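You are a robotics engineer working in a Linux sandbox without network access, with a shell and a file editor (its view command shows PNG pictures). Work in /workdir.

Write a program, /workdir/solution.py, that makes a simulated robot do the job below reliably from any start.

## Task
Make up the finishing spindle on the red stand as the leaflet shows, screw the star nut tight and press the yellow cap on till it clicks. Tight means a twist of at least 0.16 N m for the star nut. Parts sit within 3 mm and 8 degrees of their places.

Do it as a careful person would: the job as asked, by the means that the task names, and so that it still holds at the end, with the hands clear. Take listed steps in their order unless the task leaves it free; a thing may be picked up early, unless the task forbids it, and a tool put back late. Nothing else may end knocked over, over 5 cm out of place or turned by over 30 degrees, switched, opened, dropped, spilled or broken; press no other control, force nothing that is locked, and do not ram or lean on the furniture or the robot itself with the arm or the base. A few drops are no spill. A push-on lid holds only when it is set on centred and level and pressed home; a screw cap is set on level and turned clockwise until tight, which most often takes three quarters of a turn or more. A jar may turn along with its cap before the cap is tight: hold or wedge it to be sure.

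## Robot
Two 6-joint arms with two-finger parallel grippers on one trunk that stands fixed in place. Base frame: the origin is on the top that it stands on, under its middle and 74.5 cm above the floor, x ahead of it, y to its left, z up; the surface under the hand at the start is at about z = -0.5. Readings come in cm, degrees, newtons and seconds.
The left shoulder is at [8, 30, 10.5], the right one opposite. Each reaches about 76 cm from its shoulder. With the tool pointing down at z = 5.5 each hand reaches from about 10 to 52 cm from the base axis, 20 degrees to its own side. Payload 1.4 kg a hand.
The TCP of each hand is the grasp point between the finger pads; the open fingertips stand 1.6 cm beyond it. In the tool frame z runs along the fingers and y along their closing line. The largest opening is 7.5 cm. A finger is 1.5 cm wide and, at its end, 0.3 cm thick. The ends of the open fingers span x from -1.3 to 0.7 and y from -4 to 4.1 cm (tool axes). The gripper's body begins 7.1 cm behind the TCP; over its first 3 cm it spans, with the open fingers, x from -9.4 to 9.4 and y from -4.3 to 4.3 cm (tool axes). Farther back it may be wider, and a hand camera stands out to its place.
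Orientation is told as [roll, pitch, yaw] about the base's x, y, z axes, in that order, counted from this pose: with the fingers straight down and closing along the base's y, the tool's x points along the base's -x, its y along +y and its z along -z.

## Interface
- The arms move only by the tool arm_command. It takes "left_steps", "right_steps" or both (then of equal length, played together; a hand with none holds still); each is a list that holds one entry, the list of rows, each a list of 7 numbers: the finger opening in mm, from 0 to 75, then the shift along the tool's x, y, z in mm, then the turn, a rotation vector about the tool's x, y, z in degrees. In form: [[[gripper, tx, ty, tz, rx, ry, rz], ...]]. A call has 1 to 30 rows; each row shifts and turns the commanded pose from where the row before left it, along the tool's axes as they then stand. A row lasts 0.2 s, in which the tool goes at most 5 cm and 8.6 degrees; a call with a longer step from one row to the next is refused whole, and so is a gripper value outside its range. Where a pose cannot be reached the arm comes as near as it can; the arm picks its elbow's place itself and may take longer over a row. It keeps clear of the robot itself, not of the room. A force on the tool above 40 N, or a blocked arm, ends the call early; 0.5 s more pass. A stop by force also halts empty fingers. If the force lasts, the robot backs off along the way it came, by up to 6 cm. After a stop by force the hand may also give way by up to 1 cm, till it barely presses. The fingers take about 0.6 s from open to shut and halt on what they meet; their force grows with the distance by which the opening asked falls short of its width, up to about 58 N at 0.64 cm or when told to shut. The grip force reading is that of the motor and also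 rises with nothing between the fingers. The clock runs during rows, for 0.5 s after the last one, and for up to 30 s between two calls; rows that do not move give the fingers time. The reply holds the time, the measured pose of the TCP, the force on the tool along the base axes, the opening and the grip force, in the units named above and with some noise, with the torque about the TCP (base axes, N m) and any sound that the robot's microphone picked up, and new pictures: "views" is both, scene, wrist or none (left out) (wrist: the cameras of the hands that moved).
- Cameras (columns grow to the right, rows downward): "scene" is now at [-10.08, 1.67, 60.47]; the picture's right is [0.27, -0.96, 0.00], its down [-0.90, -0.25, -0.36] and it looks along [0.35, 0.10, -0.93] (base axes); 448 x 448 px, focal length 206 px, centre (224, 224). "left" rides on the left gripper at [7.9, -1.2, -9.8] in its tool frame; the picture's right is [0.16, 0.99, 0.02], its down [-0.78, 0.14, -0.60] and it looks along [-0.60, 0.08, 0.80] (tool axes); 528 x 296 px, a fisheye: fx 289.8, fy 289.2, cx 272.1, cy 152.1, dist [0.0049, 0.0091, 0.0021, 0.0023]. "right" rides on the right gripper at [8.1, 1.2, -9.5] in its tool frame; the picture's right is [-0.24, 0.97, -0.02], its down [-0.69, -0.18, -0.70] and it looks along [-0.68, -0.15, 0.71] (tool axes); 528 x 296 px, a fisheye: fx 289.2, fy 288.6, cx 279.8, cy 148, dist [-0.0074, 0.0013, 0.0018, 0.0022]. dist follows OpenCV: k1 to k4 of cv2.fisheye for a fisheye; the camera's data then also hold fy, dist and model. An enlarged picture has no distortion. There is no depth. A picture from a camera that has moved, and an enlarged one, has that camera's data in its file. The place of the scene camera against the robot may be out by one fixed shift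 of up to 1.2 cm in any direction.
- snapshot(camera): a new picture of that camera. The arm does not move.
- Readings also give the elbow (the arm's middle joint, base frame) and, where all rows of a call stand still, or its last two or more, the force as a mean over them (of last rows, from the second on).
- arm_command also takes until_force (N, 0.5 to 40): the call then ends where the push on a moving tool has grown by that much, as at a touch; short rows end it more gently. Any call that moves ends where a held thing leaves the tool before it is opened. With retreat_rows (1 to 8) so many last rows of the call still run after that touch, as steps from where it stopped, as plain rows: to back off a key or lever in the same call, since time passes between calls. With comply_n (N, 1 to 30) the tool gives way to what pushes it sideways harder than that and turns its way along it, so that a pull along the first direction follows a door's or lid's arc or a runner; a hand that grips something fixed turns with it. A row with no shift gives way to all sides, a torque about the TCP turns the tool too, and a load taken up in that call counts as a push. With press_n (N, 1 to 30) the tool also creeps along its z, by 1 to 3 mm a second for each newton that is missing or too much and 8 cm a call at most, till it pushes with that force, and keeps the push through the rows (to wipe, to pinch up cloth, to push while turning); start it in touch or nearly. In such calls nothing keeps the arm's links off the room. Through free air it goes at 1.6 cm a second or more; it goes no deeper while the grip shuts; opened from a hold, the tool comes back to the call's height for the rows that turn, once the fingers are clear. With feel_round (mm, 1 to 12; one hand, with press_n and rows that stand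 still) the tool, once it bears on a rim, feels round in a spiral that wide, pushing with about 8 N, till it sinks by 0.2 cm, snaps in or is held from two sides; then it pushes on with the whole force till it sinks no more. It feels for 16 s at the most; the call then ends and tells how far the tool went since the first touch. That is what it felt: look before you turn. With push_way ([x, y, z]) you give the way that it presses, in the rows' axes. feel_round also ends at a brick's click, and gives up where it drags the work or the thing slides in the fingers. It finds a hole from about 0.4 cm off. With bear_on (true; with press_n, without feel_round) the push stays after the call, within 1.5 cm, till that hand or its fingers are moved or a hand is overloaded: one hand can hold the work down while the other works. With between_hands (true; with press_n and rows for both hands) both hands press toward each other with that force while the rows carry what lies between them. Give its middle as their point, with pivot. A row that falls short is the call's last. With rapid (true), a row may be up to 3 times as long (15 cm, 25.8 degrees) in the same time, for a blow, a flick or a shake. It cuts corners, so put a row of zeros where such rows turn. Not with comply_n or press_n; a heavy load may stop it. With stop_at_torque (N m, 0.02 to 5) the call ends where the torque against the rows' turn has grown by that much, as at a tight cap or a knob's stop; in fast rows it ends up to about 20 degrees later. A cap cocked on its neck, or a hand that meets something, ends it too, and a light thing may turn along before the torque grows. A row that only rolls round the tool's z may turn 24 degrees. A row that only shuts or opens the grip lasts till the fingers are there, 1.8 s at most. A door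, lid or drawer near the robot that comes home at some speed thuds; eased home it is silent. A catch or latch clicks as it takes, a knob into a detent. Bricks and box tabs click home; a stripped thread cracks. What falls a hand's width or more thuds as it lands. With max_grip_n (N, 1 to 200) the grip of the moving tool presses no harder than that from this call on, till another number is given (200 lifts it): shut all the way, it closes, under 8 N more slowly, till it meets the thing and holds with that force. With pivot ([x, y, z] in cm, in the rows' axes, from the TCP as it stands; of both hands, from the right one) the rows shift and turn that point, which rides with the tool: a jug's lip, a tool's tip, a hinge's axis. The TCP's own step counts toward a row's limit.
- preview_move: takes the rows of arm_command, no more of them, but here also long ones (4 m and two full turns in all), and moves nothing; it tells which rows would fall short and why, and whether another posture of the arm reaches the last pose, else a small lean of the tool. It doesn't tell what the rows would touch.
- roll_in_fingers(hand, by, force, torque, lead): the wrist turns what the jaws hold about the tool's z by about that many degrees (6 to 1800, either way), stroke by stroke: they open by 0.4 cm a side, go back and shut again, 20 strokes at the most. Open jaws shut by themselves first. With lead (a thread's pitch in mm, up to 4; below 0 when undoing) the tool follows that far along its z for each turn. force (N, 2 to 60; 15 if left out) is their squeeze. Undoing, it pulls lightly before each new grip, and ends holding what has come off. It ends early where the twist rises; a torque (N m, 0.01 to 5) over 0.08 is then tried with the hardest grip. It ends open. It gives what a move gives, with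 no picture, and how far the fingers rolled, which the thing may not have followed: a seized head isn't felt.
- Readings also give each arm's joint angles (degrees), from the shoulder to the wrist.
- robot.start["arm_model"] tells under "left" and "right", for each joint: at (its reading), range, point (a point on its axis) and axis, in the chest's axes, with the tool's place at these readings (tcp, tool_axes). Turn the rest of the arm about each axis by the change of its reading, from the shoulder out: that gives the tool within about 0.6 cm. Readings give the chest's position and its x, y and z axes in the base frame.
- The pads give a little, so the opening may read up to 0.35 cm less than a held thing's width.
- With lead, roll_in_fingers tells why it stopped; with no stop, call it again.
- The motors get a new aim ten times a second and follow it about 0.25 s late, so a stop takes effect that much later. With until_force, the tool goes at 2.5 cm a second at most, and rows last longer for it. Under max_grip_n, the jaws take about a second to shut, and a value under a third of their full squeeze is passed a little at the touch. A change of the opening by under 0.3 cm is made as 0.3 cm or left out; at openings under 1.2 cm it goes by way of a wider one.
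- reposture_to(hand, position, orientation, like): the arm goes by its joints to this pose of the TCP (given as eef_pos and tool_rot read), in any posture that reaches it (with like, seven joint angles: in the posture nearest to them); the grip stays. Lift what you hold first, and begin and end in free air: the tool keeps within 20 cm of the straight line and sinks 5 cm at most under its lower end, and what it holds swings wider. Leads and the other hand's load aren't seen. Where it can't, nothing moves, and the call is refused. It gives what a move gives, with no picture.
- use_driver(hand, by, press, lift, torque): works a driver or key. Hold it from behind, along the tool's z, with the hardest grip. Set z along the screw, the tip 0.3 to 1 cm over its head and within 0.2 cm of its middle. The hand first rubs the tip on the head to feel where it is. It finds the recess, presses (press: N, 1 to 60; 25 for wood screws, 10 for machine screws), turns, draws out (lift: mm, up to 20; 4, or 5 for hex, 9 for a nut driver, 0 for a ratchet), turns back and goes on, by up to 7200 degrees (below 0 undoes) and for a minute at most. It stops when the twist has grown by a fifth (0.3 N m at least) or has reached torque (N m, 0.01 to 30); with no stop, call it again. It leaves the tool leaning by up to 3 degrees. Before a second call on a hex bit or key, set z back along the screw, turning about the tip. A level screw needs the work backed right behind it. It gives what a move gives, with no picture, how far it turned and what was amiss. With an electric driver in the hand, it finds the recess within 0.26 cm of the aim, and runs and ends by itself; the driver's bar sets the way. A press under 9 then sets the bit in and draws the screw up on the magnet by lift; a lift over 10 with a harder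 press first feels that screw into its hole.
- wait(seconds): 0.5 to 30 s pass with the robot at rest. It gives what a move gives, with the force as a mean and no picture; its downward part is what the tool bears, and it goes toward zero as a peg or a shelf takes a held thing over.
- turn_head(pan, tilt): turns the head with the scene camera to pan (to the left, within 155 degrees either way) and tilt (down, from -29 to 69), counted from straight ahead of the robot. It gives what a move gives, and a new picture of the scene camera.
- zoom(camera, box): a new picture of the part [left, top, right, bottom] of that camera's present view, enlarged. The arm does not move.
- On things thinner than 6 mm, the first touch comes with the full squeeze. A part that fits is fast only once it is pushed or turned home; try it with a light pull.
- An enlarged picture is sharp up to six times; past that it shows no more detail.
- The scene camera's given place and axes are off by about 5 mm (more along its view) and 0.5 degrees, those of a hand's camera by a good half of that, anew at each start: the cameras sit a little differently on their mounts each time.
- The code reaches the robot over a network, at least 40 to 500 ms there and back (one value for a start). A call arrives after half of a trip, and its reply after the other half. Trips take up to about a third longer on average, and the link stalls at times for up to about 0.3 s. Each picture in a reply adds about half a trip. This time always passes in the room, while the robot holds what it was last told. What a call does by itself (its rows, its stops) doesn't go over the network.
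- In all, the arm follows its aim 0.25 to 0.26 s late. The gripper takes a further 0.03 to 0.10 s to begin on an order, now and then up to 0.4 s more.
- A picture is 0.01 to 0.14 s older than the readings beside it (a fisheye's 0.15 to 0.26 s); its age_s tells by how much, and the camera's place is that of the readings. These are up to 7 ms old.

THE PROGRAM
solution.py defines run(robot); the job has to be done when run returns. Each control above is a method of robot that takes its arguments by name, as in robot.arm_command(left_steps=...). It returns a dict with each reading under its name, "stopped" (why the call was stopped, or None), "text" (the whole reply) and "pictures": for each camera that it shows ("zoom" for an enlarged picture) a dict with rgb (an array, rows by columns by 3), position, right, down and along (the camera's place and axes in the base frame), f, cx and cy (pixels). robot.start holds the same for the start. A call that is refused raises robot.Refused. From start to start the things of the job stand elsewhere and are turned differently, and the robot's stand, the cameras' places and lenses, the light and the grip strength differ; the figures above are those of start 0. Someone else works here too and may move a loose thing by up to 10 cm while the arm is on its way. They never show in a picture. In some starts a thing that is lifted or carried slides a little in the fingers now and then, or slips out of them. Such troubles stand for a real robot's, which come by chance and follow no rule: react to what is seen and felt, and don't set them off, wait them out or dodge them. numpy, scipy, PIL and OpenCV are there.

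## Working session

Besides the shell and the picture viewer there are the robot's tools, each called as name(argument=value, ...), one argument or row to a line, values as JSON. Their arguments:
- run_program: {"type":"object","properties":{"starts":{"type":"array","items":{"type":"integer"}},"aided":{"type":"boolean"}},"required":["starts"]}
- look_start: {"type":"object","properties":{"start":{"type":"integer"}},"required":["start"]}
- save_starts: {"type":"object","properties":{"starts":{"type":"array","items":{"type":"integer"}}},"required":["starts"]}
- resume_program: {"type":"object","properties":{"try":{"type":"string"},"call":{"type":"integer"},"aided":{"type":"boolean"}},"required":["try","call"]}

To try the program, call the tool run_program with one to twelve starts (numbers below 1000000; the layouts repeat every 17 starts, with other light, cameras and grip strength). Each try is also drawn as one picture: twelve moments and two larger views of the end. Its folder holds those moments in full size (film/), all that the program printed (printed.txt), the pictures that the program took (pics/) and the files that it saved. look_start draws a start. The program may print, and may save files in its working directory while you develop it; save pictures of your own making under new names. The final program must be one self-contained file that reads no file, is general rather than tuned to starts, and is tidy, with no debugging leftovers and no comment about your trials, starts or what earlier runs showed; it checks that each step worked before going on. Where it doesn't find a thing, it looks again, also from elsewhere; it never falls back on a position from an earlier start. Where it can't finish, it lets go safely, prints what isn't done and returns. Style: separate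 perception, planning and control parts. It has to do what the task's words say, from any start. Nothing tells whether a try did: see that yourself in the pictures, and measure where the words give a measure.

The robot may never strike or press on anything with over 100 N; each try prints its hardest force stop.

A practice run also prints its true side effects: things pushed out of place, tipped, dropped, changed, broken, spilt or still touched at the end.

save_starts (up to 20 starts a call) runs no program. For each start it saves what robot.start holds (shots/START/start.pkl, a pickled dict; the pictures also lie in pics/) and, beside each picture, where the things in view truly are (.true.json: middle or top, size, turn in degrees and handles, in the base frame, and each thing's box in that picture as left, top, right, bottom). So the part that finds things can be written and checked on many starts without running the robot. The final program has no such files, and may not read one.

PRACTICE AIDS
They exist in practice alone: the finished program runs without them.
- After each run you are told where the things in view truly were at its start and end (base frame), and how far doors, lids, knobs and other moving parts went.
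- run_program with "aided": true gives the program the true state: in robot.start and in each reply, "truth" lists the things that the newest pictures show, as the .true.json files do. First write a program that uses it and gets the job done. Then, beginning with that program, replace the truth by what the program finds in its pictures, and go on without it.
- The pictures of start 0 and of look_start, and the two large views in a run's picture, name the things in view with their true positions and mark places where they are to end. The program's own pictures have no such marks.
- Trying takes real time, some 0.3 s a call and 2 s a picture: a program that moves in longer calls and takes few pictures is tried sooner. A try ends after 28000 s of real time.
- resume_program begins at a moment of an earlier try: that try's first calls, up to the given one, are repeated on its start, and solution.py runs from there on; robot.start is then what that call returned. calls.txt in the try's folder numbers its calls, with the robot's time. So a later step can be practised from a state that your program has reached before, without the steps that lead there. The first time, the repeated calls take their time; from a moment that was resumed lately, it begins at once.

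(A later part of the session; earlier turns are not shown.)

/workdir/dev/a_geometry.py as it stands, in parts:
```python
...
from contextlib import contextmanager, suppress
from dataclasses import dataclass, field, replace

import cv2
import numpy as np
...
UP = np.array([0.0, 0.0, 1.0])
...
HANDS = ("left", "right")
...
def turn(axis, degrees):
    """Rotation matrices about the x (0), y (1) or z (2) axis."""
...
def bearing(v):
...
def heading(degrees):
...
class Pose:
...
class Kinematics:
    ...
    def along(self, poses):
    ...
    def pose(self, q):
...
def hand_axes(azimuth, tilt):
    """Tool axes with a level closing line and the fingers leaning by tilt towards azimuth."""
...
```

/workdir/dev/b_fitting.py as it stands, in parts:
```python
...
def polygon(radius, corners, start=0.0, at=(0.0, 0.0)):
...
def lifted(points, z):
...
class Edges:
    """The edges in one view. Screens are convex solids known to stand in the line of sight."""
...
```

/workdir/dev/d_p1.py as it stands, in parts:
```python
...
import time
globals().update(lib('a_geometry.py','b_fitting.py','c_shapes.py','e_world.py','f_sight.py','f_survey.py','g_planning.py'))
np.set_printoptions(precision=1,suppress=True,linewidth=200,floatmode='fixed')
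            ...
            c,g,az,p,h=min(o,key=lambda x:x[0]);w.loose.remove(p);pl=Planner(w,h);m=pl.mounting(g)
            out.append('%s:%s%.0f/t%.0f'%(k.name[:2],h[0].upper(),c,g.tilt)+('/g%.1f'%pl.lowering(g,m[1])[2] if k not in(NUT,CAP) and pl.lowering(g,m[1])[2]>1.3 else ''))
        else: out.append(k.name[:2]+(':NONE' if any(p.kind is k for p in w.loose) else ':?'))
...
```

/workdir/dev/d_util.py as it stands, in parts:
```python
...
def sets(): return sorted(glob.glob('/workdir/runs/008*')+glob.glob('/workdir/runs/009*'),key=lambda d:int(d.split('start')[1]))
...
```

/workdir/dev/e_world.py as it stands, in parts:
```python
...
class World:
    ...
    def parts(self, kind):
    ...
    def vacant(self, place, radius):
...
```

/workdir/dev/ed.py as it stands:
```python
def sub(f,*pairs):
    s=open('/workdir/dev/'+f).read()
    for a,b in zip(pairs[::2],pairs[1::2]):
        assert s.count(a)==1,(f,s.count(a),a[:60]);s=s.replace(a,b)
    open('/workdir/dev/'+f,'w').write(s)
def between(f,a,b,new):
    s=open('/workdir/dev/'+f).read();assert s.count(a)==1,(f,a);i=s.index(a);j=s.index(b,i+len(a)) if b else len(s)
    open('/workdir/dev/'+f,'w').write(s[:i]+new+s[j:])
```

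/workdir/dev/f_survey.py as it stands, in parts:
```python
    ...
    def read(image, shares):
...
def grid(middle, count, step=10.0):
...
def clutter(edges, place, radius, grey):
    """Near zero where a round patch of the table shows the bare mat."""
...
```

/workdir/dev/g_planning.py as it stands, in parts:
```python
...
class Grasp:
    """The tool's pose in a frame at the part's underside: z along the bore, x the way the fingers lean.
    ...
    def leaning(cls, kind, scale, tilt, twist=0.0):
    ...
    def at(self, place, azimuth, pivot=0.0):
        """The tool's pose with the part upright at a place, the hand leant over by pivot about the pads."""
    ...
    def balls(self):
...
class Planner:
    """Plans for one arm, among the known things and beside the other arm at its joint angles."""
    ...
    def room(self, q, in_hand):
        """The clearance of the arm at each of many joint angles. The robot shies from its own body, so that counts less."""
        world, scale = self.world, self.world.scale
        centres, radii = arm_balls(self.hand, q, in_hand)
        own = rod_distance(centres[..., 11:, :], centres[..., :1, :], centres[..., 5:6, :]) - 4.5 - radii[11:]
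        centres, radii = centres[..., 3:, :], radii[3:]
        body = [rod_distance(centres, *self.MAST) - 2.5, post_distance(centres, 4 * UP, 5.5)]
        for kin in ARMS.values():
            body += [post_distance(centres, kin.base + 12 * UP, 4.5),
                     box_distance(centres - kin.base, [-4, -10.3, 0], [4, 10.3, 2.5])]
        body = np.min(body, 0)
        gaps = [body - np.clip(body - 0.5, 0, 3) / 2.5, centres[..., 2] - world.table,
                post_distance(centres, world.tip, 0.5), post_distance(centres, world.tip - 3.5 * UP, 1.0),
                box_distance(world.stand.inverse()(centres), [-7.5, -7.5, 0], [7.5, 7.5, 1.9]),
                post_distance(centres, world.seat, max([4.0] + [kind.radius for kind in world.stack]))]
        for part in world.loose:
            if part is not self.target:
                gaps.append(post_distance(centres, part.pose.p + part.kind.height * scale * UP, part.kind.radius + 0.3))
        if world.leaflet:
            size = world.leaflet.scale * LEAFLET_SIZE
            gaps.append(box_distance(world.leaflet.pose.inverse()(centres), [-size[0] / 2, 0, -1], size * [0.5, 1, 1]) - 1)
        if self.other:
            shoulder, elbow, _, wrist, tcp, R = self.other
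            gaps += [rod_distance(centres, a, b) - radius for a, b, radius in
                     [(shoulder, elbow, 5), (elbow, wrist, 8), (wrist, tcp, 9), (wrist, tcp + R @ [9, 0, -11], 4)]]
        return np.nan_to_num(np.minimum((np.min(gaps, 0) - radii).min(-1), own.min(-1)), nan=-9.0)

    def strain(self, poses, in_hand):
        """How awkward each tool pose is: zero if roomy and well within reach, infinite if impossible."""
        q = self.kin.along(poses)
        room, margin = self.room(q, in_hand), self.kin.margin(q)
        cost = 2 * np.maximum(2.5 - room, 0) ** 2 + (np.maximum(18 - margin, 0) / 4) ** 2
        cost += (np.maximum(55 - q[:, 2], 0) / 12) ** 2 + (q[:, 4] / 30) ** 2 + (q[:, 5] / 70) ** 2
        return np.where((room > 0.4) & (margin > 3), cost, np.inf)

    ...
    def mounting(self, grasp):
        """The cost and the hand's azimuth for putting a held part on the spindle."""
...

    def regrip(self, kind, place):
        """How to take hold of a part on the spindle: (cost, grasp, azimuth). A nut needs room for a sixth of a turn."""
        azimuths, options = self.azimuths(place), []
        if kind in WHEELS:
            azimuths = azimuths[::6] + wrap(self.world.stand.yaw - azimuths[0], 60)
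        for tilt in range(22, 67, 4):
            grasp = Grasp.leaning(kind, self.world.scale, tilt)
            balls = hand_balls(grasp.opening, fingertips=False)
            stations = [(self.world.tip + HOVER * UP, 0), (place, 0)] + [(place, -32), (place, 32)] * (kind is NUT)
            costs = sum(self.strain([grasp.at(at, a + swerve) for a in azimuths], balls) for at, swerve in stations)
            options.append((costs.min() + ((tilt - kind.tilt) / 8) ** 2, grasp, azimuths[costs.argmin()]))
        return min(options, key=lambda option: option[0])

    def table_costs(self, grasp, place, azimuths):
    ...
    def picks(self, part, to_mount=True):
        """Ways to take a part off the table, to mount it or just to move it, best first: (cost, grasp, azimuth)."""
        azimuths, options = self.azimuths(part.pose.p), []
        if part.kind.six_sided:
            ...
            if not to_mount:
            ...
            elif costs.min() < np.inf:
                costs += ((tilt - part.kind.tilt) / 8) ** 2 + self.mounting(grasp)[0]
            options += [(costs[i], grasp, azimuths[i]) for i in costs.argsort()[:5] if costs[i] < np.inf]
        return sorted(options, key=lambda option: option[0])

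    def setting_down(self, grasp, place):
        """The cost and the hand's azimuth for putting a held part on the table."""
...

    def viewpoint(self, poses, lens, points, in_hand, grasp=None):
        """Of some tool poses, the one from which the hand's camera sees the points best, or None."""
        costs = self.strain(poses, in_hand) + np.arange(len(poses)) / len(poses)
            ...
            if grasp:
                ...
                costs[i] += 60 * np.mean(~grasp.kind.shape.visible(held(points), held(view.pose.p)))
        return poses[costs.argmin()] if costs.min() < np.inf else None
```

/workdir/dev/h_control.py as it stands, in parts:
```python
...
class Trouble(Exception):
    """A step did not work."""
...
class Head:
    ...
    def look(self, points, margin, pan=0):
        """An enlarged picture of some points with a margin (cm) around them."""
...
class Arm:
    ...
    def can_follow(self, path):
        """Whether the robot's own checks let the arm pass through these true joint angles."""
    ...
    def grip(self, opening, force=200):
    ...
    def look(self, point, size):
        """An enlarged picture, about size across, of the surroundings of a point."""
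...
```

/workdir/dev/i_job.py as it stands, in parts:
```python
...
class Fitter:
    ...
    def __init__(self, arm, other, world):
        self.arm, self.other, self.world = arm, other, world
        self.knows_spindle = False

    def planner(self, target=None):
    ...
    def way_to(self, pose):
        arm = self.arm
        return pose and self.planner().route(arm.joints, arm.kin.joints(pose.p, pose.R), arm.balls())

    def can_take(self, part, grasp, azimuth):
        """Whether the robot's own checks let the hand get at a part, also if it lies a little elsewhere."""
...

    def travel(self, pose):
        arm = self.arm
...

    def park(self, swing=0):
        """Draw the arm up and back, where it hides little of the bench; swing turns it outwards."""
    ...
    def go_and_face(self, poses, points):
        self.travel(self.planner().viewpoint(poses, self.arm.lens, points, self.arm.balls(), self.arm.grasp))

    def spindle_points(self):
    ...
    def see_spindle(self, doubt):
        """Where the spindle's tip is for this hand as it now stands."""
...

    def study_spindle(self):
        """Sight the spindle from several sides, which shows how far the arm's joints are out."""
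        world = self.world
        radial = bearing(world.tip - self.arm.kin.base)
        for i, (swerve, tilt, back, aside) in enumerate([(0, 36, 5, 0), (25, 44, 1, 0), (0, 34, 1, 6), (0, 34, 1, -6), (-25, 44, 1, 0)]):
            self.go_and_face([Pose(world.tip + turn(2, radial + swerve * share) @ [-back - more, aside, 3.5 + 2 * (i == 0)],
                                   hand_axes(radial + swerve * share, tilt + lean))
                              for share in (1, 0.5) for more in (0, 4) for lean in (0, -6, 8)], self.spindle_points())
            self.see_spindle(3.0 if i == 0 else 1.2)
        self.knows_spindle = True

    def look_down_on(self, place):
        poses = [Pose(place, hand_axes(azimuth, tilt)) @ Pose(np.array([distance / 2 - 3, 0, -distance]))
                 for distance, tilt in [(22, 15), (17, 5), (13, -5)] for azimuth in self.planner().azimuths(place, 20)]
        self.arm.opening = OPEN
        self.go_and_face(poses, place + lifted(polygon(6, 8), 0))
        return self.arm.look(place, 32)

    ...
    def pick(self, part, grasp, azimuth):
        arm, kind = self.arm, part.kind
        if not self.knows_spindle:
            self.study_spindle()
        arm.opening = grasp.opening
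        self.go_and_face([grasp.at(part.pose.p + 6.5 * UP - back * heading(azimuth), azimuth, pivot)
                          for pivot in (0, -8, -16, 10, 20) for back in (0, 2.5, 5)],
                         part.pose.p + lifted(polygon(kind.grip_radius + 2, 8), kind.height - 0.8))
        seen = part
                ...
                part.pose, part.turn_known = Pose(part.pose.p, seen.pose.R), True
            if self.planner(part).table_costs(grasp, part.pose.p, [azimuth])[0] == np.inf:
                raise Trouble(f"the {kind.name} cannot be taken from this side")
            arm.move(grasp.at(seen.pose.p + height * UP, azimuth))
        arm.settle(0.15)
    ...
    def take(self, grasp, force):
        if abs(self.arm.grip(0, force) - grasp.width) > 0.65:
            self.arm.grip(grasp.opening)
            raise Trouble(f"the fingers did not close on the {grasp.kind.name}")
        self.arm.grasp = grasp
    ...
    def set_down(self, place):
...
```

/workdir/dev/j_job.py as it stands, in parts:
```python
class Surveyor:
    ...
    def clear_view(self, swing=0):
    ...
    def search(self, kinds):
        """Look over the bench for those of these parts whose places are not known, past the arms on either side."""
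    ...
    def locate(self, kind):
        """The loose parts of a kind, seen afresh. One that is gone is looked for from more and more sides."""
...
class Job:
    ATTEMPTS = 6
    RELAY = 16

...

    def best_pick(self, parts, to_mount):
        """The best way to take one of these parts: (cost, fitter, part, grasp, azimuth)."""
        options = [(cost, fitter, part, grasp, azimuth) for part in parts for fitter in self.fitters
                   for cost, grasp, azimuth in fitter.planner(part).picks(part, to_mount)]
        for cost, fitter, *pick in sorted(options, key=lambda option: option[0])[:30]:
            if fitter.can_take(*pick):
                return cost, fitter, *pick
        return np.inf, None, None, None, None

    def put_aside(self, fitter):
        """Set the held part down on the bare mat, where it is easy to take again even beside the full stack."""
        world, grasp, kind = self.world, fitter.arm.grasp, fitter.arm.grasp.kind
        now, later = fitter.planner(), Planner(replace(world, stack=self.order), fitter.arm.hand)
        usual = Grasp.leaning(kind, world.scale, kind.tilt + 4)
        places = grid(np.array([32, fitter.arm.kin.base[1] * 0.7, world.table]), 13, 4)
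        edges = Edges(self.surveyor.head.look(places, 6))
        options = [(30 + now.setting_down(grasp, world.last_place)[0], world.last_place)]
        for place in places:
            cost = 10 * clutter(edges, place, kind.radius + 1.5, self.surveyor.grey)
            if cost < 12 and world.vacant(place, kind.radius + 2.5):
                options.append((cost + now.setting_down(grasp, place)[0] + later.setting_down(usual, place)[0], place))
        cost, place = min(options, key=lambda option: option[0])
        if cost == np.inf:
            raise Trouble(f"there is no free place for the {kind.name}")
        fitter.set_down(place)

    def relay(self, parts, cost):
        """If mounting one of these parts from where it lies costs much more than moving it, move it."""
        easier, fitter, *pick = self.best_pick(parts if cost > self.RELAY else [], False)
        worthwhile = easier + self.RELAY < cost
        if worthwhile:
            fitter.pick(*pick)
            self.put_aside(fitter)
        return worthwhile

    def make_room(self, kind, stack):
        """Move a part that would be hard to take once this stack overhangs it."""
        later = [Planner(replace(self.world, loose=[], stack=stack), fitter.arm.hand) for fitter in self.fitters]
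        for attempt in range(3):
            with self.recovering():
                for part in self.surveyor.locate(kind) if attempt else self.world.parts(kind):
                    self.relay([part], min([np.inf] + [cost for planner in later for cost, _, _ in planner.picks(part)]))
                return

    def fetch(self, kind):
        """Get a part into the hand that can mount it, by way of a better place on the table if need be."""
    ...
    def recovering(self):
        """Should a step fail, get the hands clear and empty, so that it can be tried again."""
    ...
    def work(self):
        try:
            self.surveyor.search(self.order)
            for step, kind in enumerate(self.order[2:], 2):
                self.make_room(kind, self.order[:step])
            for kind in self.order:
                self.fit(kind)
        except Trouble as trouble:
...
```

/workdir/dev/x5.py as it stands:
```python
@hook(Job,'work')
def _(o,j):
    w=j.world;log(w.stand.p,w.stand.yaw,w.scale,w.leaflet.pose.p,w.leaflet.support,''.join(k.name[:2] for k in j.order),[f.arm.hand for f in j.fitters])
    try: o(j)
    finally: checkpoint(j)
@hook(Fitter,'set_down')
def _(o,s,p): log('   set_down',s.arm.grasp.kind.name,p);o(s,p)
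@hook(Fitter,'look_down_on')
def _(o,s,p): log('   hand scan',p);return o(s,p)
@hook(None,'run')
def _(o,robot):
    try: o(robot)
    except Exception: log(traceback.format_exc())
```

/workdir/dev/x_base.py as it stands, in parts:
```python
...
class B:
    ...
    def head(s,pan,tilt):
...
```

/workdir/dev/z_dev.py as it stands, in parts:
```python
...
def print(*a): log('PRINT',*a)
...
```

```bash
cd /workdir/dev && cat > /tmp/e1.py <<'E'
import sys;sys.path.insert(0,'/workdir/dev')
from ed import *
sub('g_planning.py','''        body = np.min(body, 0)
        gaps = [body - np.clip(body - 0.5, 0, 3) / 2.5, centres[..., 2] - world.table,
''','''        own = np.interp(np.minimum(own.min(-1), (np.min(body, 0) - radii).min(-1)), *self.OWN_ROOM)
        gaps = [centres[..., 2] - world.table,
''','''"""The clearance of the arm at each of many joint angles. The robot shies from its own body, so that counts less."""''',
'''"""The clearance of the arm at each of many joint angles.

        The robot itself keeps clear of its own body, so a doubtful clearance from that counts as tight, not as none.
        """''','''- radii).min(-1), own.min(-1)), nan=-9.0)''','''- radii).min(-1), own), nan=-9.0)''',
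'''61.0]])
''','''61.0]])
    OWN_ROOM = (-3, -1.8, 0.5, 3.5, 100), (-3, 0.4, 0.7, 2.3, 100)
''','''        cost = 2 * np.maximum(2.5 - room, 0) ** 2 + (np.maximum(18 - margin, 0) / 4) ** 2
''','''        cost = 2 * np.maximum(2.5 - room, 0) ** 2 + 40 * np.maximum(0.7 - room, 0) + (np.maximum(18 - margin, 0) / 4) ** 2
''','''        """Of some tool poses, the one from which the hand's camera sees the points best, or None."""''',
'''        """Those of some tool poses that can be had, first the one from which the hand's camera sees the points best."""''',
'def viewpoint(','def viewpoints(','''        return poses[costs.argmin()] if costs.min() < np.inf else None''','''        return [poses[i] for i in costs.argsort() if costs[i] < np.inf]''',
'''                costs += ((tilt - part.kind.tilt) / 8) ** 2 + self.mounting(grasp)[0]
''','''                costs += self.grasp_cost(grasp)
''','''    def regrip(self''','''    def grasp_cost(self, grasp):
        return ((grasp.tilt - grasp.kind.tilt) / 8) ** 2 + self.mounting(grasp)[0]

    def best_grasp(self, kind):
        """The cost and the grasp for mounting a part that can be taken in any way."""
        grasps = [Grasp.leaning(kind, self.world.scale, tilt) for tilt in range(26, 51, 4)]
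        return min(((self.grasp_cost(grasp), grasp) for grasp in grasps), key=itemgetter(0))

    def regrip(self''')
sub('a_geometry.py','''from dataclasses import dataclass, field, replace
''','''from dataclasses import dataclass, field, replace
from operator import itemgetter
''')
between('i_job.py','    def can_take','    def travel','''    def can_visit(self, poses):
        """Whether the robot's own checks let the hand travel to the first of a few poses and go on to the others."""
        way = self.way_to(poses[0]) or []
        legs = [np.linspace(a, b, 24 // len(way)) for a, b in itertools.pairwise([self.arm.joints] + way)]
        return bool(way) and self.arm.can_follow(np.vstack(legs + [self.arm.kin.along(poses)]))

    def can_take(self, part, grasp, azimuth, leeway):
        self.arm.opening = grasp.opening
        shifts = [5 * UP, 0 * UP, *lifted(polygon(leeway, 4, bearing(part.pose.p)), 0)]
        return self.can_visit([grasp.at(part.pose.p + shift, azimuth) for shift in shifts])

''')
sub('i_job.py','return pose and self.planner().route','return self.planner().route',
'''        self.travel(self.planner().viewpoint(poses, self.arm.lens, points, self.arm.balls(), self.arm.grasp))
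''','''        poses = self.planner().viewpoints(poses, self.arm.lens, points, self.arm.balls(), self.arm.grasp)
        if not poses:
            raise Trouble(f"the {self.arm.hand} hand has no place to look from")
        self.travel(next((pose for pose in poses[:12] if self.can_visit([pose])), poses[0]))
''','''        self.knows_spindle = False
''','','''        self.knows_spindle = True
''','','''        if not self.knows_spindle:
            self.study_spindle()
        arm.opening = grasp.opening
        self.go_and_face([grasp.at(part.pose.p + 6.5 * UP - back * heading(azimuth), azimuth, pivot)
                          for pivot in (0, -8, -16, 10, 20) for back in (0, 2.5, 5)],
''','''        part.approaches.append((arm.hand, azimuth))
        arm.grip(grasp.opening)
        self.go_and_face([grasp.at(part.pose.p + height * UP - back * heading(azimuth), azimuth, pivot)
                          for pivot in (0, -8, -16, 10, 20) for height, back in [(6.5, 0), (6.5, 2.5), (6.5, 5), (5, 0)]],
''','''        if not self.knows_spindle:
            self.study_spindle()
        arm.opening = grasp.opening
''','''        arm.grip(grasp.opening)
''','''            if self.planner(part).table_costs(grasp, part.pose.p, [azimuth])[0] == np.inf:
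                raise Trouble(f"the {kind.name} cannot be taken from this side")
''','''                if self.planner(part).table_costs(grasp, part.pose.p, [azimuth])[0] == np.inf:
                    raise Trouble(f"the {kind.name} cannot be taken from this side")
''')
between('i_job.py','    def study_spindle','    def look_down_on','''    def study_spindle(self):
        """Sight the spindle from several sides, which shows how far the arm's joints are out; returns whether it did."""
        world, seen = self.world, False
        radial = bearing(world.tip - self.arm.kin.base)
        for swerve, tilt, back, aside in [(0, 36, 5, 0), (25, 44, 1, 0), (0, 34, 1, 6), (0, 34, 1, -6), (-25, 44, 1, 0)]:
            with suppress(Trouble):
                self.go_and_face([Pose(world.tip + turn(2, azimuth) @ [-back - more, aside, 3.5 if seen else 5.5],
                                       hand_axes(azimuth, tilt + lean))
                                  for azimuth in (radial + swerve, radial + swerve / 2)
                                  for more in (0, 4) for lean in (0, -6, 8)], self.spindle_points())
                self.see_spindle(1.2 if seen else 3.0)
                seen = True
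        self.park()
        return seen

''')
between('j_job.py','    def best_pick','    def make_room','''    def best_pick(self, parts, to_mount):
        """The best way to take one of these parts: (cost, fitter, part, grasp, azimuth)."""
        options = [(cost + risk, leeway, fitter, part, grasp, azimuth) for part in parts for fitter in self.fitters
                   for cost, grasp, azimuth in fitter.planner(part).picks(part, to_mount)
                   for leeway, risk in [(1.5, 0), (0.7, 8)]]
        for cost, leeway, fitter, *pick in sorted(options, key=itemgetter(0))[:80]:
            if fitter.can_take(*pick, leeway):
                return cost, fitter, *pick
        return np.inf, None, None, None, None

    def planners(self, stack):
        """For each arm, a planner for the bench with nothing on it but this stack."""
        return [Planner(replace(self.world, loose=[], stack=stack), fitter.arm.hand) for fitter in self.fitters]

    def below(self, kind):
        """The stack that the next part of this kind goes on."""
        return self.order[:self.order.index(kind, len(self.world.stack))]

    def put_aside(self, fitter):
        """Set the held part down on the bare mat, where it will be easy to take when its turn comes."""
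        world, grasp, kind = self.world, fitter.arm.grasp, fitter.arm.grasp.kind
        later = [Planner(replace(world, stack=self.below(kind)), taker.arm.hand) for taker in self.fitters]
        takers = [(planner, *planner.best_grasp(kind)) for planner in later]
        places = grid(np.array([32, fitter.arm.kin.base[1] / 2, world.table]), 14, 4)
        edges = Edges(self.surveyor.head.look(places, 6))
        options = [(100 + fitter.planner().setting_down(grasp, world.last_place)[0], world.last_place)]
        for place in places:
            cost = 10 * clutter(edges, place, kind.radius + 1.5, self.surveyor.grey)
            if cost < 12 and world.vacant(place, kind.radius + 2.5):
                cost += min(mounting + planner.setting_down(usual, place)[0] for planner, mounting, usual in takers)
                options.append((cost + fitter.planner().setting_down(grasp, place)[0], place))
        cost, place = min(options, key=itemgetter(0))
        if cost == np.inf:
            raise Trouble(f"there is no free place for the {kind.name}")
        fitter.set_down(place)

    def relay(self, parts, cost):
        """Move one of these parts if that saves much of the cost of mounting it; returns whether it did."""
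        kind = parts[0].kind
        saving = cost - min(planner.best_grasp(kind)[0] for planner in self.planners(self.below(kind))) - self.RELAY
        moving, fitter, *pick = self.best_pick(parts if saving > 0 else [], False)
        if moving < saving:
            fitter.pick(*pick)
            self.put_aside(fitter)
        return moving < saving

''')
between('j_job.py','    def make_room','    def fetch','''    def make_room(self, kind, stack):
        """Move a part that would be hard to take once this stack overhangs it."""
        for attempt in range(3):
            with self.recovering():
                for part in self.surveyor.locate(kind) if attempt else self.world.parts(kind):
                    self.surveyor.clear_view()
                    self.relay([part], min([np.inf] + [pick[0] for later in self.planners(stack) for pick in later.picks(part)]))
                return

''')
sub('j_job.py','''            self.surveyor.search(self.order)
''','''            self.surveyor.search(self.order)
            self.fitters = [fitter for fitter in self.fitters if fitter.study_spindle() or fitter.study_spindle()]
            if not self.fitters:
                raise Trouble("no hand gets at the spindle")
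''','RELAY = 16','RELAY = 12')
import re
for f in ('g_planning.py','j_job.py'):
    s=open(f).read().replace('key=lambda option: option[0])','key=itemgetter(0))');open(f,'w').write(s)
E
python /tmp/e1.py && ./build.sh x5.py && grep -n "lambda" g_planning.py j_job.py; cat > d_p7.py <<'E'
from d_p1 import *
from multiprocessing import Pool
def one(d):
    w=world(d);out=[];H=HANDS[:1 if d.endswith('start0') else 2]
    for k in K:
        o,o2=([(c,g,az,p,h) for p in w.loose if p.kind is k for h in H for pl in [Planner(w,h,None,p)] for c,g,az in pl.picks(p,m)[:1]] for m in (True,False))
        a,b=(min(x,key=lambda x:x[0]) if x else None for x in (o,o2));ideal=min((Planner(replace(w,loose=[]),h).best_grasp(k)[0],h) for h in H)
        f=lambda a:'%s%.0f/t%.0f'%(a[4][0].upper(),a[0],a[1].tilt) if a else 'NONE'
        if not a or a[0]>9: out.append(k.name[:2]+':'+f(a)+'[mv'+f(b)+' ideal %.0f%.1s]'%ideal)
        if b: w.loose.remove((a or b)[3])
        w.stack.append(k)
    return ' '.join([d.split('start')[1],*out])
print(*Pool(2).map(one,sets()[:16]),sep='\n')
E
OMP_NUM_THREADS=1 python d_p7.py
```

```text
j_job.py:82:        self.adopt(spotted, kinds, lambda score, part: self.close_up(part) > self.SURE)
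j_job.py:85:        for fitter in sorted(self.fitters, key=lambda fitter: np.linalg.norm(place - fitter.arm.kin.base)):
j_job.py:89:                    self.adopt(spotted, kinds, lambda score, part: score > self.SURE)
j_job.py:227:                                             key=lambda option: option[0][0])
0 sh:L10/t30[mvL3/t6 ideal 3l] st:NONE[mvNONE ideal 0l]
1 ca:L15/t38[mvL4/t6 ideal 0r]
2 fl:R13/t38[mvL0/t18 ideal 8l] sc:R13/t46[mvR0/t10 ideal 11r] sh:R13/t38[mvR0/t14 ideal 5l] br:R10/t46[mvR0/t18 ideal 9r] fl:R11/t42[mvL1/t34 ideal 1r]
3
4 fl:R12/t38[mvR0/t18 ideal 6l] sc:R11/t46[mvR0/t18 ideal 5l] sh:R11/t42[mvR0/t14 ideal 4l] br:L9/t50[mvL0/t18 ideal 5l] lo:L9/t46[mvR3/t2 ideal 3r]
5
6
7 fl:L10/t38[mvL0/t22 ideal 5r]
8 sh:L12/t38[mvL8/t26 ideal 3l] st:L9/t42[mvL10/t42 ideal 0r]
9
11
12
13 fl:L9/t42[mvR0/t18 ideal 5l] sc:L25/t42[mvR0/t18 ideal 4l]
14
15
16 sh:NONE[mvR3/t6 ideal 4l]
```

run_program(
  starts=[110,105,106,108,109,111,113,114,117,115,112],
  aided=true,
)

```text
start 110: the program ran to its end; ended at 1227 s after 714 calls; force stops 0; side effects: none; picture: runs/035_start110/film.png
truly, at the start (base frame, cm): spindle flange middle [29.2, 10.6, 0.1], turned -155.0 degrees; scouring drum middle [30.3, -54.7, 1.6], turned -59.0 degrees; short spacer middle [13.4, -23.6, 0.4], turned -166.0 degrees; bristle wheel middle [24.4, 37.4, 1.6], turned -35.0 degrees; long spacer middle [16.4, 4.7, 0.8], turned -21.0 degrees; calico mop middle [31.8, -36.4, 1.6], turned 51.0 degrees; spindle flange middle [30.7, -23.0, 0.1], turned 117.0 degrees; star nut middle [32.8, 1.1, 0.7], turned 81.0 degrees; thread cap middle [12.0, 11.8, 0.7], turned 90.0 degrees; spindle leaflet middle [55.8, -3.9, 12.4], turned -102.0 degrees; sandal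 footbed middle [43.4, 61.0, 2.8], turned 11.0 degrees; burnishing wax tin middle [58.5, -57.3, 2.7], turned -135.0 degrees; jute platform middle [41.0, 72.8, 1.8], turned 11.0 degrees
truly, at the end (base frame, cm): spindle flange middle [26.1, -9.0, 3.1], turned 173.0 degrees; scouring drum middle [26.1, -9.0, 5.4], turned 26.0 degrees; bristle wheel middle [26.1, -8.9, 10.5], turned -154.0 degrees; calico mop middle [26.1, -8.9, 16.4], turned 146.0 degrees; spindle flange middle [26.1, -8.9, 18.6], turned 120.0 degrees; star nut middle [26.1, -8.9, 20.1], turned 161.0 degrees; thread cap middle [26.1, -8.9, 22.4], turned 46.0 degrees; sandal footbed middle [43.4, 61.0, 2.8], turned 11.0 degrees

start 105: the program ran to its end; ended at 958 s after 621 calls; force stops 0; side effects: none; picture: runs/035_start105/film.png
truly, at the start (base frame, cm): spindle flange middle [14.4, 11.5, -0.3], turned -82.0 degrees; scouring drum middle [14.7, -7.6, 1.1], turned -62.0 degrees; short spacer middle [37.2, 21.5, -0.1], turned -72.0 degrees; bristle wheel middle [14.1, 54.7, 1.1], turned -75.0 degrees; long spacer middle [25.3, 27.2, 0.3], turned -38.0 degrees; calico mop middle [29.7, -31.8, 1.1], turned -121.0 degrees; spindle flange middle [31.2, -8.8, -0.3], turned -137.0 degrees; star nut middle [32.8, -0.8, 0.2], turned 54.0 degrees; thread cap middle [31.5, 38.3, 0.2], turned 164.0 degrees; spindle leaflet middle [58.4, 19.2, 12.5], turned -93.0 degrees; burnishing wax tin middle [55.2, -39.5, 2.2], turned -132.0 degrees; oddments tray middle [13.5, -62.0, 0.4], turned -129.0 degrees
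truly, at the end (base frame, cm): spindle flange middle [14.3, 11.4, -0.3], turned -82.0 degrees; scouring drum middle [26.6, 11.9, 4.7], turned -38.0 degrees; short spacer middle [26.6, 11.8, 7.1], turned -85.0 degrees; bristle wheel middle [16.4, 15.7, 2.0], turned -165.0 degrees; long spacer middle [25.3, 27.2, 0.3], turned -38.0 degrees; calico mop middle [29.7, -31.8, 1.1], turned -121.0 degrees; star nut middle [32.8, -0.8, 0.2], turned 54.0 degrees; thread cap middle [31.5, 38.3, 0.2], turned 164.0 degrees; burnishing wax tin middle [55.2, -39.5, 2.2], turned -132.0 degrees; spindle leaflet middle [58.4, 19.2, 12.5], turned -93.0 degrees

start 106: the program ran to its end; ended at 1073 s after 609 calls; force stops 0; side effects: none; picture: runs/035_start106/film.png
truly, at the start (base frame, cm): spindle flange middle [38.4, -10.2, 0.3], turned -120.0 degrees; scouring drum middle [36.6, -48.5, 1.8], turned -94.0 degrees; short spacer middle [12.4, -50.5, 0.6], turned 146.0 degrees; bristle wheel middle [27.9, 17.7, 1.8], turned 1.0 degrees; long spacer middle [36.4, -17.9, 1.0], turned 82.0 degrees; calico mop middle [16.8, -62.5, 1.8], turned 35.0 degrees; spindle flange middle [35.8, -34.6, 0.3], turned -179.0 degrees; star nut middle [15.2, 7.6, 0.9], turned -66.0 degrees; thread cap middle [27.2, -1.5, 0.9], turned -46.0 degrees; spindle leaflet middle [56.1, -16.3, 14.2], turned -91.0 degrees; sandal footbed middle [39.2, 56.0, 2.8], turned -2.0 degrees; jute platform middle [39.7, 67.8, 1.9], turned -2.0 degrees; parts board middle [40.9, 67.7, 1.7], turned -92.0 degrees; burnishing wax tin middle [65.2, -63.1, 2.7], turned -122.0 degrees
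truly, at the end (base frame, cm): spindle flange middle [26.1, -20.3, 18.6], turned -81.0 degrees; scouring drum middle [26.0, -20.2, 5.5], turned -95.0 degrees; bristle wheel middle [26.0, -20.2, 10.5], turned -92.0 degrees; calico mop middle [26.1, -20.3, 16.4], turned 87.0 degrees; star nut middle [26.0, -20.2, 20.1], turned -95.0 degrees; thread cap middle [26.0, -20.2, 22.3], turned -56.0 degrees; spindle leaflet middle [56.1, -16.3, 14.2], turned -91.0 degrees; sandal footbed middle [39.2, 56.0, 2.8], turned -2.0 degrees

start 108: the program ran to its end; ended at 1235 s after 669 calls; force stops 0; side effects: none; picture: runs/035_start108/film.png
truly, at the start (base frame, cm): spindle flange middle [21.7, -0.1, -0.4], turned 127.0 degrees; scouring drum middle [11.0, 15.1, 1.1], turned -63.0 degrees; short spacer middle [32.7, 30.9, -0.1], turned -92.0 degrees; bristle wheel middle [43.6, -54.9, 1.1], turned 56.0 degrees; long spacer middle [30.1, 12.2, 0.3], turned 30.0 degrees; calico mop middle [48.4, -33.1, 1.1], turned 177.0 degrees; spindle flange middle [37.7, -13.8, -0.4], turned 129.0 degrees; star nut middle [29.7, 21.7, 0.2], turned 102.0 degrees; thread cap middle [42.6, -19.9, 0.2], turned -67.0 degrees; spindle leaflet middle [56.1, -4.6, 11.5], turned -91.0 degrees; sandal footbed middle [21.0, 62.7, 2.0], turned -16.0 degrees; burnishing wax tin middle [68.2, -61.1, 2.0], turned -153.0 degrees; sole cement tin middle [79.3, 48.4, 4.6], turned 80.0 degrees
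truly, at the end (base frame, cm): scouring drum middle [24.6, -11.6, 4.9], turned -86.0 degrees; short spacer middle [24.7, -11.6, 7.5], turned -98.0 degrees; bristle wheel middle [24.6, -11.6, 10.0], turned 155.0 degrees; long spacer middle [24.6, -11.6, 13.0], turned 13.0 degrees; calico mop middle [24.6, -11.6, 16.0], turned -85.0 degrees; spindle flange middle [24.6, -11.6, 18.3], turned 109.0 degrees; star nut middle [24.6, -11.6, 19.7], turned 170.0 degrees; thread cap middle [24.6, -11.6, 22.0], turned -37.0 degrees; sandal footbed middle [21.0, 62.7, 2.0], turned -16.0 degrees

start 109: the program ran to its end; ended at 963 s after 595 calls; force stops 0; side effects: none; picture: runs/035_start109/film.png
truly, at the start (base frame, cm): spindle flange middle [28.4, 22.8, -0.6], turned 51.0 degrees; scouring drum middle [8.3, -13.9, 0.9], turned -34.0 degrees; short spacer middle [26.1, -2.9, -0.3], turned 73.0 degrees; bristle wheel middle [33.4, 54.1, 0.9], turned 117.0 degrees; long spacer middle [31.0, 37.4, 0.1], turned 122.0 degrees; calico mop middle [32.4, -14.4, 0.9], turned 32.0 degrees; spindle flange middle [36.5, 0.7, -0.6], turned 21.0 degrees; star nut middle [16.9, 2.7, 0.0], turned -111.0 degrees; thread cap middle [23.1, 34.7, 0.0], turned 27.0 degrees; spindle leaflet middle [59.7, 15.8, 12.2], turned -106.0 degrees; burnishing wax tin middle [65.7, -46.8, 2.1], turned -134.0 degrees
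truly, at the end (base frame, cm): spindle flange middle [28.4, 10.9, 2.3], turned 81.0 degrees; scouring drum middle [28.3, 10.9, 4.5], turned 25.0 degrees; bristle wheel middle [28.3, 10.9, 9.5], turned 25.0 degrees; long spacer middle [28.4, 10.9, 12.4], turned 65.0 degrees; calico mop middle [28.4, 10.9, 15.3], turned 24.0 degrees; spindle flange middle [28.3, 10.9, 17.5], turned -11.0 degrees; star nut middle [28.4, 10.9, 18.9], turned 119.0 degrees; thread cap middle [28.4, 10.9, 21.1], turned -78.0 degrees; spindle leaflet middle [59.7, 15.8, 12.2], turned -106.0 degrees

start 111: the program ran to its end; ended at 1176 s after 749 calls; force stops 0; side effects: none; picture: runs/035_start111/film.png
truly, at the start (base frame, cm): spindle flange middle [20.0, -13.8, -0.3], turned 158.0 degrees; scouring drum middle [46.6, -49.6, 1.1], turned 24.0 degrees; short spacer middle [10.5, -1.3, -0.1], turned 58.0 degrees; bristle wheel middle [30.2, 22.8, 1.1], turned 109.0 degrees; long spacer middle [37.9, 1.4, 0.3], turned -139.0 degrees; calico mop middle [32.5, -35.7, 1.1], turned 45.0 degrees; spindle flange middle [16.8, -26.3, -0.3], turned 66.0 degrees; star nut middle [23.8, 11.1, 0.2], turned -109.0 degrees; thread cap middle [23.8, 5.7, 0.2], turned 7.0 degrees; spindle leaflet middle [53.8, 5.8, 12.5], turned -90.0 degrees; burnishing wax tin middle [66.9, -45.7, 2.3], turned -101.0 degrees
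truly, at the end (base frame, cm): scouring drum middle [27.3, -3.6, 4.8], turned 94.0 degrees; bristle wheel middle [27.3, -3.6, 9.8], turned 93.0 degrees; long spacer middle [27.3, -3.7, 12.7], turned -132.0 degrees; calico mop middle [27.3, -3.7, 15.6], turned 94.0 degrees; spindle flange middle [27.4, -3.7, 17.8], turned 123.0 degrees; star nut middle [27.3, -3.7, 19.2], turned -129.0 degrees; thread cap middle [27.3, -3.7, 21.5], turned 19.0 degrees; spindle leaflet middle [53.8, 5.8, 12.5], turned -90.0 degrees

start 113: the program ran to its end; ended at 1140 s after 628 calls; force stops 0; side effects: none; picture: runs/035_start113/film.png
truly, at the start (base frame, cm): spindle flange middle [36.9, 15.6, -0.1], turned -109.0 degrees; scouring drum middle [25.7, -26.7, 1.3], turned 179.0 degrees; short spacer middle [11.0, -18.0, 0.1], turned -36.0 degrees; bristle wheel middle [39.4, 37.0, 1.3], turned -61.0 degrees; long spacer middle [29.7, 39.3, 0.5], turned -57.0 degrees; calico mop middle [23.1, -43.6, 1.3], turned 167.0 degrees; spindle flange middle [35.6, -11.0, -0.1], turned -19.0 degrees; star nut middle [25.3, 25.1, 0.4], turned -81.0 degrees; thread cap middle [13.7, 1.6, 0.4], turned 8.0 degrees; spindle leaflet middle [55.2, -14.6, 11.8], turned -83.0 degrees; burnishing wax tin middle [60.3, -51.4, 2.2], turned -123.0 degrees; sandal footbed middle [43.6, 70.2, 2.4], turned -6.0 degrees
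truly, at the end (base frame, cm): spindle flange middle [25.0, -5.2, 2.8], turned -168.0 degrees; scouring drum middle [25.0, -5.3, 5.1], turned -96.0 degrees; bristle wheel middle [25.0, -5.3, 10.3], turned -157.0 degrees; long spacer middle [25.0, -5.3, 13.2], turned -136.0 degrees; calico mop middle [25.0, -5.3, 16.2], turned -156.0 degrees; spindle flange middle [25.0, -5.3, 18.5], turned -78.0 degrees; star nut middle [25.0, -5.3, 20.0], turned -38.0 degrees; thread cap middle [25.0, -5.3, 22.3], turned -15.0 degrees; spindle leaflet middle [55.2, -14.6, 11.8], turned -83.0 degrees

start 114: the program ran to its end; ended at 1266 s after 663 calls; force stops 0; side effects: none; picture: runs/035_start114/film.png
truly, at the start (base frame, cm): spindle flange middle [19.5, -19.1, -0.1], turned 173.0 degrees; scouring drum middle [39.0, -23.0, 1.2], turned -128.0 degrees; short spacer middle [24.8, 10.0, 0.1], turned -64.0 degrees; bristle wheel middle [37.1, 47.1, 1.2], turned 11.0 degrees; long spacer middle [36.1, 3.1, 0.5], turned 84.0 degrees; calico mop middle [43.7, -41.3, 1.2], turned -78.0 degrees; spindle flange middle [26.0, -32.7, -0.1], turned -100.0 degrees; star nut middle [14.7, 21.8, 0.4], turned -40.0 degrees; thread cap middle [31.4, 8.0, 0.4], turned 105.0 degrees; spindle leaflet middle [57.5, -10.1, 11.8], turned -84.0 degrees; burnishing wax tin middle [62.6, -47.7, 2.7], turned -48.0 degrees; sandal footbed middle [33.5, 72.4, 2.6], turned 2.0 degrees
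truly, at the end (base frame, cm): scouring drum middle [26.1, -4.0, 4.8], turned -89.0 degrees; short spacer middle [26.1, -4.0, 7.2], turned -55.0 degrees; bristle wheel middle [26.1, -4.1, 9.6], turned -88.0 degrees; long spacer middle [26.1, -4.0, 12.3], turned 67.0 degrees; calico mop middle [26.0, -4.1, 15.1], turned 33.0 degrees; spindle flange middle [26.0, -4.0, 17.2], turned 8.0 degrees; star nut middle [26.0, -4.1, 18.6], turned 104.0 degrees; thread cap middle [26.0, -4.1, 20.7], turned 86.0 degrees; spindle leaflet middle [57.5, -10.1, 11.8], turned -84.0 degrees

start 117: the program ran to its end; ended at 288 s after 215 calls; force stops 0; side effects: none; picture: runs/035_start117/film.png
truly, at the start (base frame, cm): spindle flange middle [32.9, -20.4, -0.4], turned -158.0 degrees; scouring drum middle [18.7, -28.4, 1.1], turned -153.0 degrees; short spacer middle [44.2, -39.9, -0.1], turned 153.0 degrees; bristle wheel middle [25.2, 30.8, 1.1], turned -58.0 degrees; long spacer middle [1.5, 15.8, 0.3], turned -165.0 degrees; calico mop middle [27.5, -52.0, 1.1], turned 90.0 degrees; spindle flange middle [29.2, -13.2, -0.4], turned -9.0 degrees; star nut middle [33.0, 51.9, 0.2], turned -150.0 degrees; thread cap middle [34.2, 22.0, 0.2], turned -20.0 degrees; spindle leaflet middle [51.3, 7.0, 13.3], turned -88.0 degrees; burnishing wax tin middle [66.4, -43.3, 2.1], turned 133.0 degrees
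truly, at the end (base frame, cm): scouring drum middle [25.4, -2.4, 4.8], turned -85.0 degrees; short spacer middle [25.4, -2.4, 7.4], turned -127.0 degrees; bristle wheel middle [24.8, 30.8, 1.1], turned -58.0 degrees; long spacer middle [1.5, 15.8, 0.3], turned -165.0 degrees; calico mop middle [27.5, -52.0, 1.1], turned 90.0 degrees; spindle flange middle [29.2, -13.2, -0.4], turned -9.0 degrees; star nut middle [33.0, 51.9, 0.2], turned -150.0 degrees; thread cap middle [34.2, 22.0, 0.2], turned -20.0 degrees; spindle leaflet middle [51.3, 7.0, 13.3], turned -88.0 degrees; sandal footbed middle [28.4, 74.6, 2.2], turned 5.0 degrees

start 115: the program ran to its end; ended at 1300 s after 692 calls; force stops 0; side effects: none; picture: runs/035_start115/film.png
truly, at the start (base frame, cm): spindle flange middle [7.0, 11.5, 0.1], turned 122.0 degrees; scouring drum middle [29.6, -29.6, 1.5], turned -107.0 degrees; short spacer middle [24.2, -5.5, 0.4], turned -162.0 degrees; bristle wheel middle [32.7, 29.1, 1.5], turned -31.0 degrees; long spacer middle [28.5, -3.2, 0.8], turned 60.0 degrees; calico mop middle [5.3, -50.3, 1.5], turned 114.0 degrees; spindle flange middle [26.7, -53.9, 0.1], turned 46.0 degrees; star nut middle [25.4, 7.8, 0.7], turned 49.0 degrees; thread cap middle [7.3, -8.5, 0.7], turned -131.0 degrees; spindle leaflet middle [50.3, -21.7, 12.9], turned -93.0 degrees; sandal footbed middle [23.6, 58.4, 2.4], turned -15.0 degrees; burnishing wax tin middle [53.4, -64.1, 2.8], turned -115.0 degrees; jute platform middle [26.5, 68.8, 1.5], turned -15.0 degrees; parts board middle [27.6, 68.4, 1.3], turned -105.0 degrees; valet box leaflet middle [81.3, -15.5, 12.9], turned 77.0 degrees
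truly, at the end (base frame, cm): spindle flange middle [19.8, -16.6, 18.4], turned 39.0 degrees; scouring drum middle [19.8, -16.6, 5.3], turned 30.0 degrees; bristle wheel middle [19.8, -16.6, 10.3], turned -90.0 degrees; calico mop middle [19.8, -16.6, 16.2], turned -30.0 degrees; star nut middle [19.8, -16.6, 19.9], turned 91.0 degrees; thread cap middle [19.8, -16.6, 22.1], turned -120.0 degrees; spindle leaflet middle [50.3, -21.7, 12.9], turned -93.0 degrees; sandal footbed middle [23.6, 58.4, 2.4], turned -15.0 degrees

start 112: the program ran to its end; ended at 304 s after 213 calls; force stops 0; side effects: none; picture: runs/035_start112/film.png
truly, at the start (base frame, cm): spindle flange middle [24.0, 40.8, -0.2], turned -97.0 degrees; scouring drum middle [18.9, -11.1, 1.2], turned 103.0 degrees; short spacer middle [15.0, 4.8, 0.1], turned -122.0 degrees; bristle wheel middle [19.7, -31.0, 1.2], turned -176.0 degrees; long spacer middle [34.4, 30.6, 0.4], turned 92.0 degrees; calico mop middle [38.3, 59.2, 1.2], turned -3.0 degrees; spindle flange middle [33.1, 8.2, -0.2], turned -19.0 degrees; star nut middle [33.6, 46.4, 0.3], turned 106.0 degrees; thread cap middle [13.8, 52.7, 0.3], turned 172.0 degrees; burnishing wax tin middle [61.4, -30.1, 2.6], turned -147.0 degrees; sandal footbed middle [37.3, 86.7, 2.4], turned 18.0 degrees; jute platform middle [33.7, 98.0, 1.4], turned 18.0 degrees; parts board middle [34.9, 98.4, 1.2], turned -72.0 degrees; oddments tray middle [17.0, -63.9, 0.6], turned -93.0 degrees
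truly, at the end (base frame, cm): spindle flange middle [24.0, 40.8, -0.2], turned -97.0 degrees; scouring drum middle [23.7, 15.4, 4.8], turned 147.0 degrees; short spacer middle [23.7, 15.4, 7.3], turned -124.0 degrees; bristle wheel middle [19.7, -31.0, 1.2], turned -176.0 degrees; long spacer middle [34.4, 30.6, 0.4], turned 92.0 degrees; calico mop middle [38.3, 59.2, 1.2], turned -3.0 degrees; spindle flange middle [23.7, 15.4, 2.6], turned -9.0 degrees; star nut middle [33.6, 46.4, 0.3], turned 106.0 degrees; thread cap middle [13.8, 52.7, 0.3], turned 172.0 degrees; spindle leaflet middle [54.6, 17.8, 12.3], turned -81.0 degrees
```

```bash
cd /workdir && python ls.py runs/035_* 2>/dev/null
```

```text
#105 |fla93 R6 h0.45 |sco166 p1 R5 h0.04 |sho236 L5 h-0.05 |bri291 L7 [the bristle wheel does not sit in the fingers as it should.] set_down hNone R3 (244 thud stopped) [the right arm : stopped in row 5 (right hand): the held thing left the tool; the commanded pose is now the mea] hNone hand hand hand hand hand hand hand hand [the bristle wheel is nowhere to be seen.] hNone hand hand hand hand hand hand hand hand [the bristle wheel is nowhere to be seen.] hNone hand hand hand hand hand hand hand hand [the bristle wheel is nowhere to be seen.] hNone hand hand hand hand hand hand hand hand [the bristle wheel is nowhere to be seen.] hNone [The spindle is not made up: the bristle wheel could not be put on; still to be fitted: bristle wheel, long spa]
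#106 mvR1 set_down |fla147 R14 (125 thud) [the right arm : out of reach.] h0.48 |sco201 R16 h0.1 |sho261 R14 [the right arm : out of reach.] h0.06 |bri320 R16 h0.43 |lon379 R4 h0.23 |cal435 R12 h0.13 |fla486 R3 h0.05 |sta534 R3 h1.38 T0.11 T0.62 h0.37 |thr994 R4 h0.83 (602 snap) h0.79 DONE
#108 mvR1 set_down |fla157 R9 h0.29 |sco221 R9 [the scouring drum is not where it was seen.] hNone R8 h0.09 |sho314 R11 h0.22 |bri387 R4 h0.45 |lon474 R2 h0.24 |cal536 R3 h0.15 |fla596 R5 h0.06 |sta651 R1 h1.41 T0.07 T0.75 h0.43 |thr1134 R2 h0.89 (662 snap) h0.81 DONE
#109 |fla87 L9 h0.27 |sco152 L6 h0.07 |sho211 R3 [the right arm : out of reach.] h0.13 |bri268 L4 h0.43 |lon322 L3 h0.2 |cal369 L2 h0.16 |fla423 R2 h0.19 |sta470 R1 h1.29 T0.04 T0.66 h0.46 |thr883 L3 h0.47 (588 snap) h0.45 DONE
#110 |fla93 L6 h0.53 |sco164 R5 (141 thud) h0.18 |sho221 NONE p26 mvR17 set_down [the right arm : stopped in row 12 (right hand): the arm was blocked (forearm on something outside); the comman] set_down set_down hNone p3 L7 [the short spacer is not where it was seen.] hNone L5 h0.15 |bri380 L8 h0.44 |lon448 R2 h0.37 |cal509 R2 h0.22 |fla563 R1 h0.18 |sta608 L4 h1.65 T0.07 T0.82 h0.53 |thr1135 R2 h0.61 (707 snap1 hardest) h0.52 DONE
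#111 |fla94 R7 h0.7 |sco163 R3 h0.19 |sho226 R5 [the short spacer is not where it was seen.] hNone R3 h0.18 |bri317 L3 h0.48 |lon373 L6 h0.33 |cal426 R1 h0.28 |fla479 p50 NONE p15 mvR6 set_down R0 h0.3 |sta580 L0 h1.42 T0.06 T0.76 h0.44 |thr1046 L5 h0.51 (742 snap) h0.34 DONE
#112 |fla92 R8 h0.61 |sco163 R8 h0.08 |sho231 R4 h-0.07 |bri301 p10 !!ValueError: cannot convert float NaN to integer
#113 |fla90 L5 h0.55 |sco160 R6 h0.15 |sho221 L7 h0.43 |bri285 L3 h0.43 |lon345 L2 h0.34 |cal400 R3 h0.25 |fla455 R7 h0.14 |sta504 R2 h1.73 T0.06 T0.8 h0.44 |thr1060 R1 h0.7 (621 snap) h0.58 DONE
#114 |fla114 L5 h0.59 |sco192 R4 [the right arm : stopped in row 9 (right hand): the held thing left the tool; the commanded pose is now the mea] hNone L3 h0.17 |sho297 R3 h0.22 |bri370 L2 h0.43 |lon435 L5 h0.26 |cal494 R1 [the right arm : stopped in row 6 (right hand): the held thing left the tool; the commanded pose is now the mea] hNone R1 (317 thud stopped) [the right arm : stopped in row 14 (right hand): the held thing left the tool; the commanded pose is now the me] hNone R1 h0.26 |fla622 R2 h0.23 |sta677 p2 R6 h1.41 T0.04 T0.62 h0.51 |thr1166 L1 h0.54 (656 snap) h0.44 DONE
#115 |fla107 p10 R16 (112 thud) [the right arm : out of reach.] h0.59 |sco171 R16 mvR0 set_down L5 h0.15 |sho292 L5 h0.4 |bri359 L4 h0.42 |lon420 L3 h0.38 |cal489 p3 R12 h0.23 |fla555 p3 R2 h0.15 |sta616 R2 h1.61 [the fingers did not close on the star nut.] h1.6 T0.02 T0.72 h0.54 |thr1200 p1 R7 h0.58 (685 snap) h0.36 DONE
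#117 |fla86 R6 h0.41 |sco148 p4 L9 h0.12 |sho212 R3 h0.32 |bri270 L6 [reposture_to was refused: it found no way there; nothing moved.] set_down set_down [The spindle is not made up: reposture_to was refused: it found no way there; nothing moved; still to be fitted]
```

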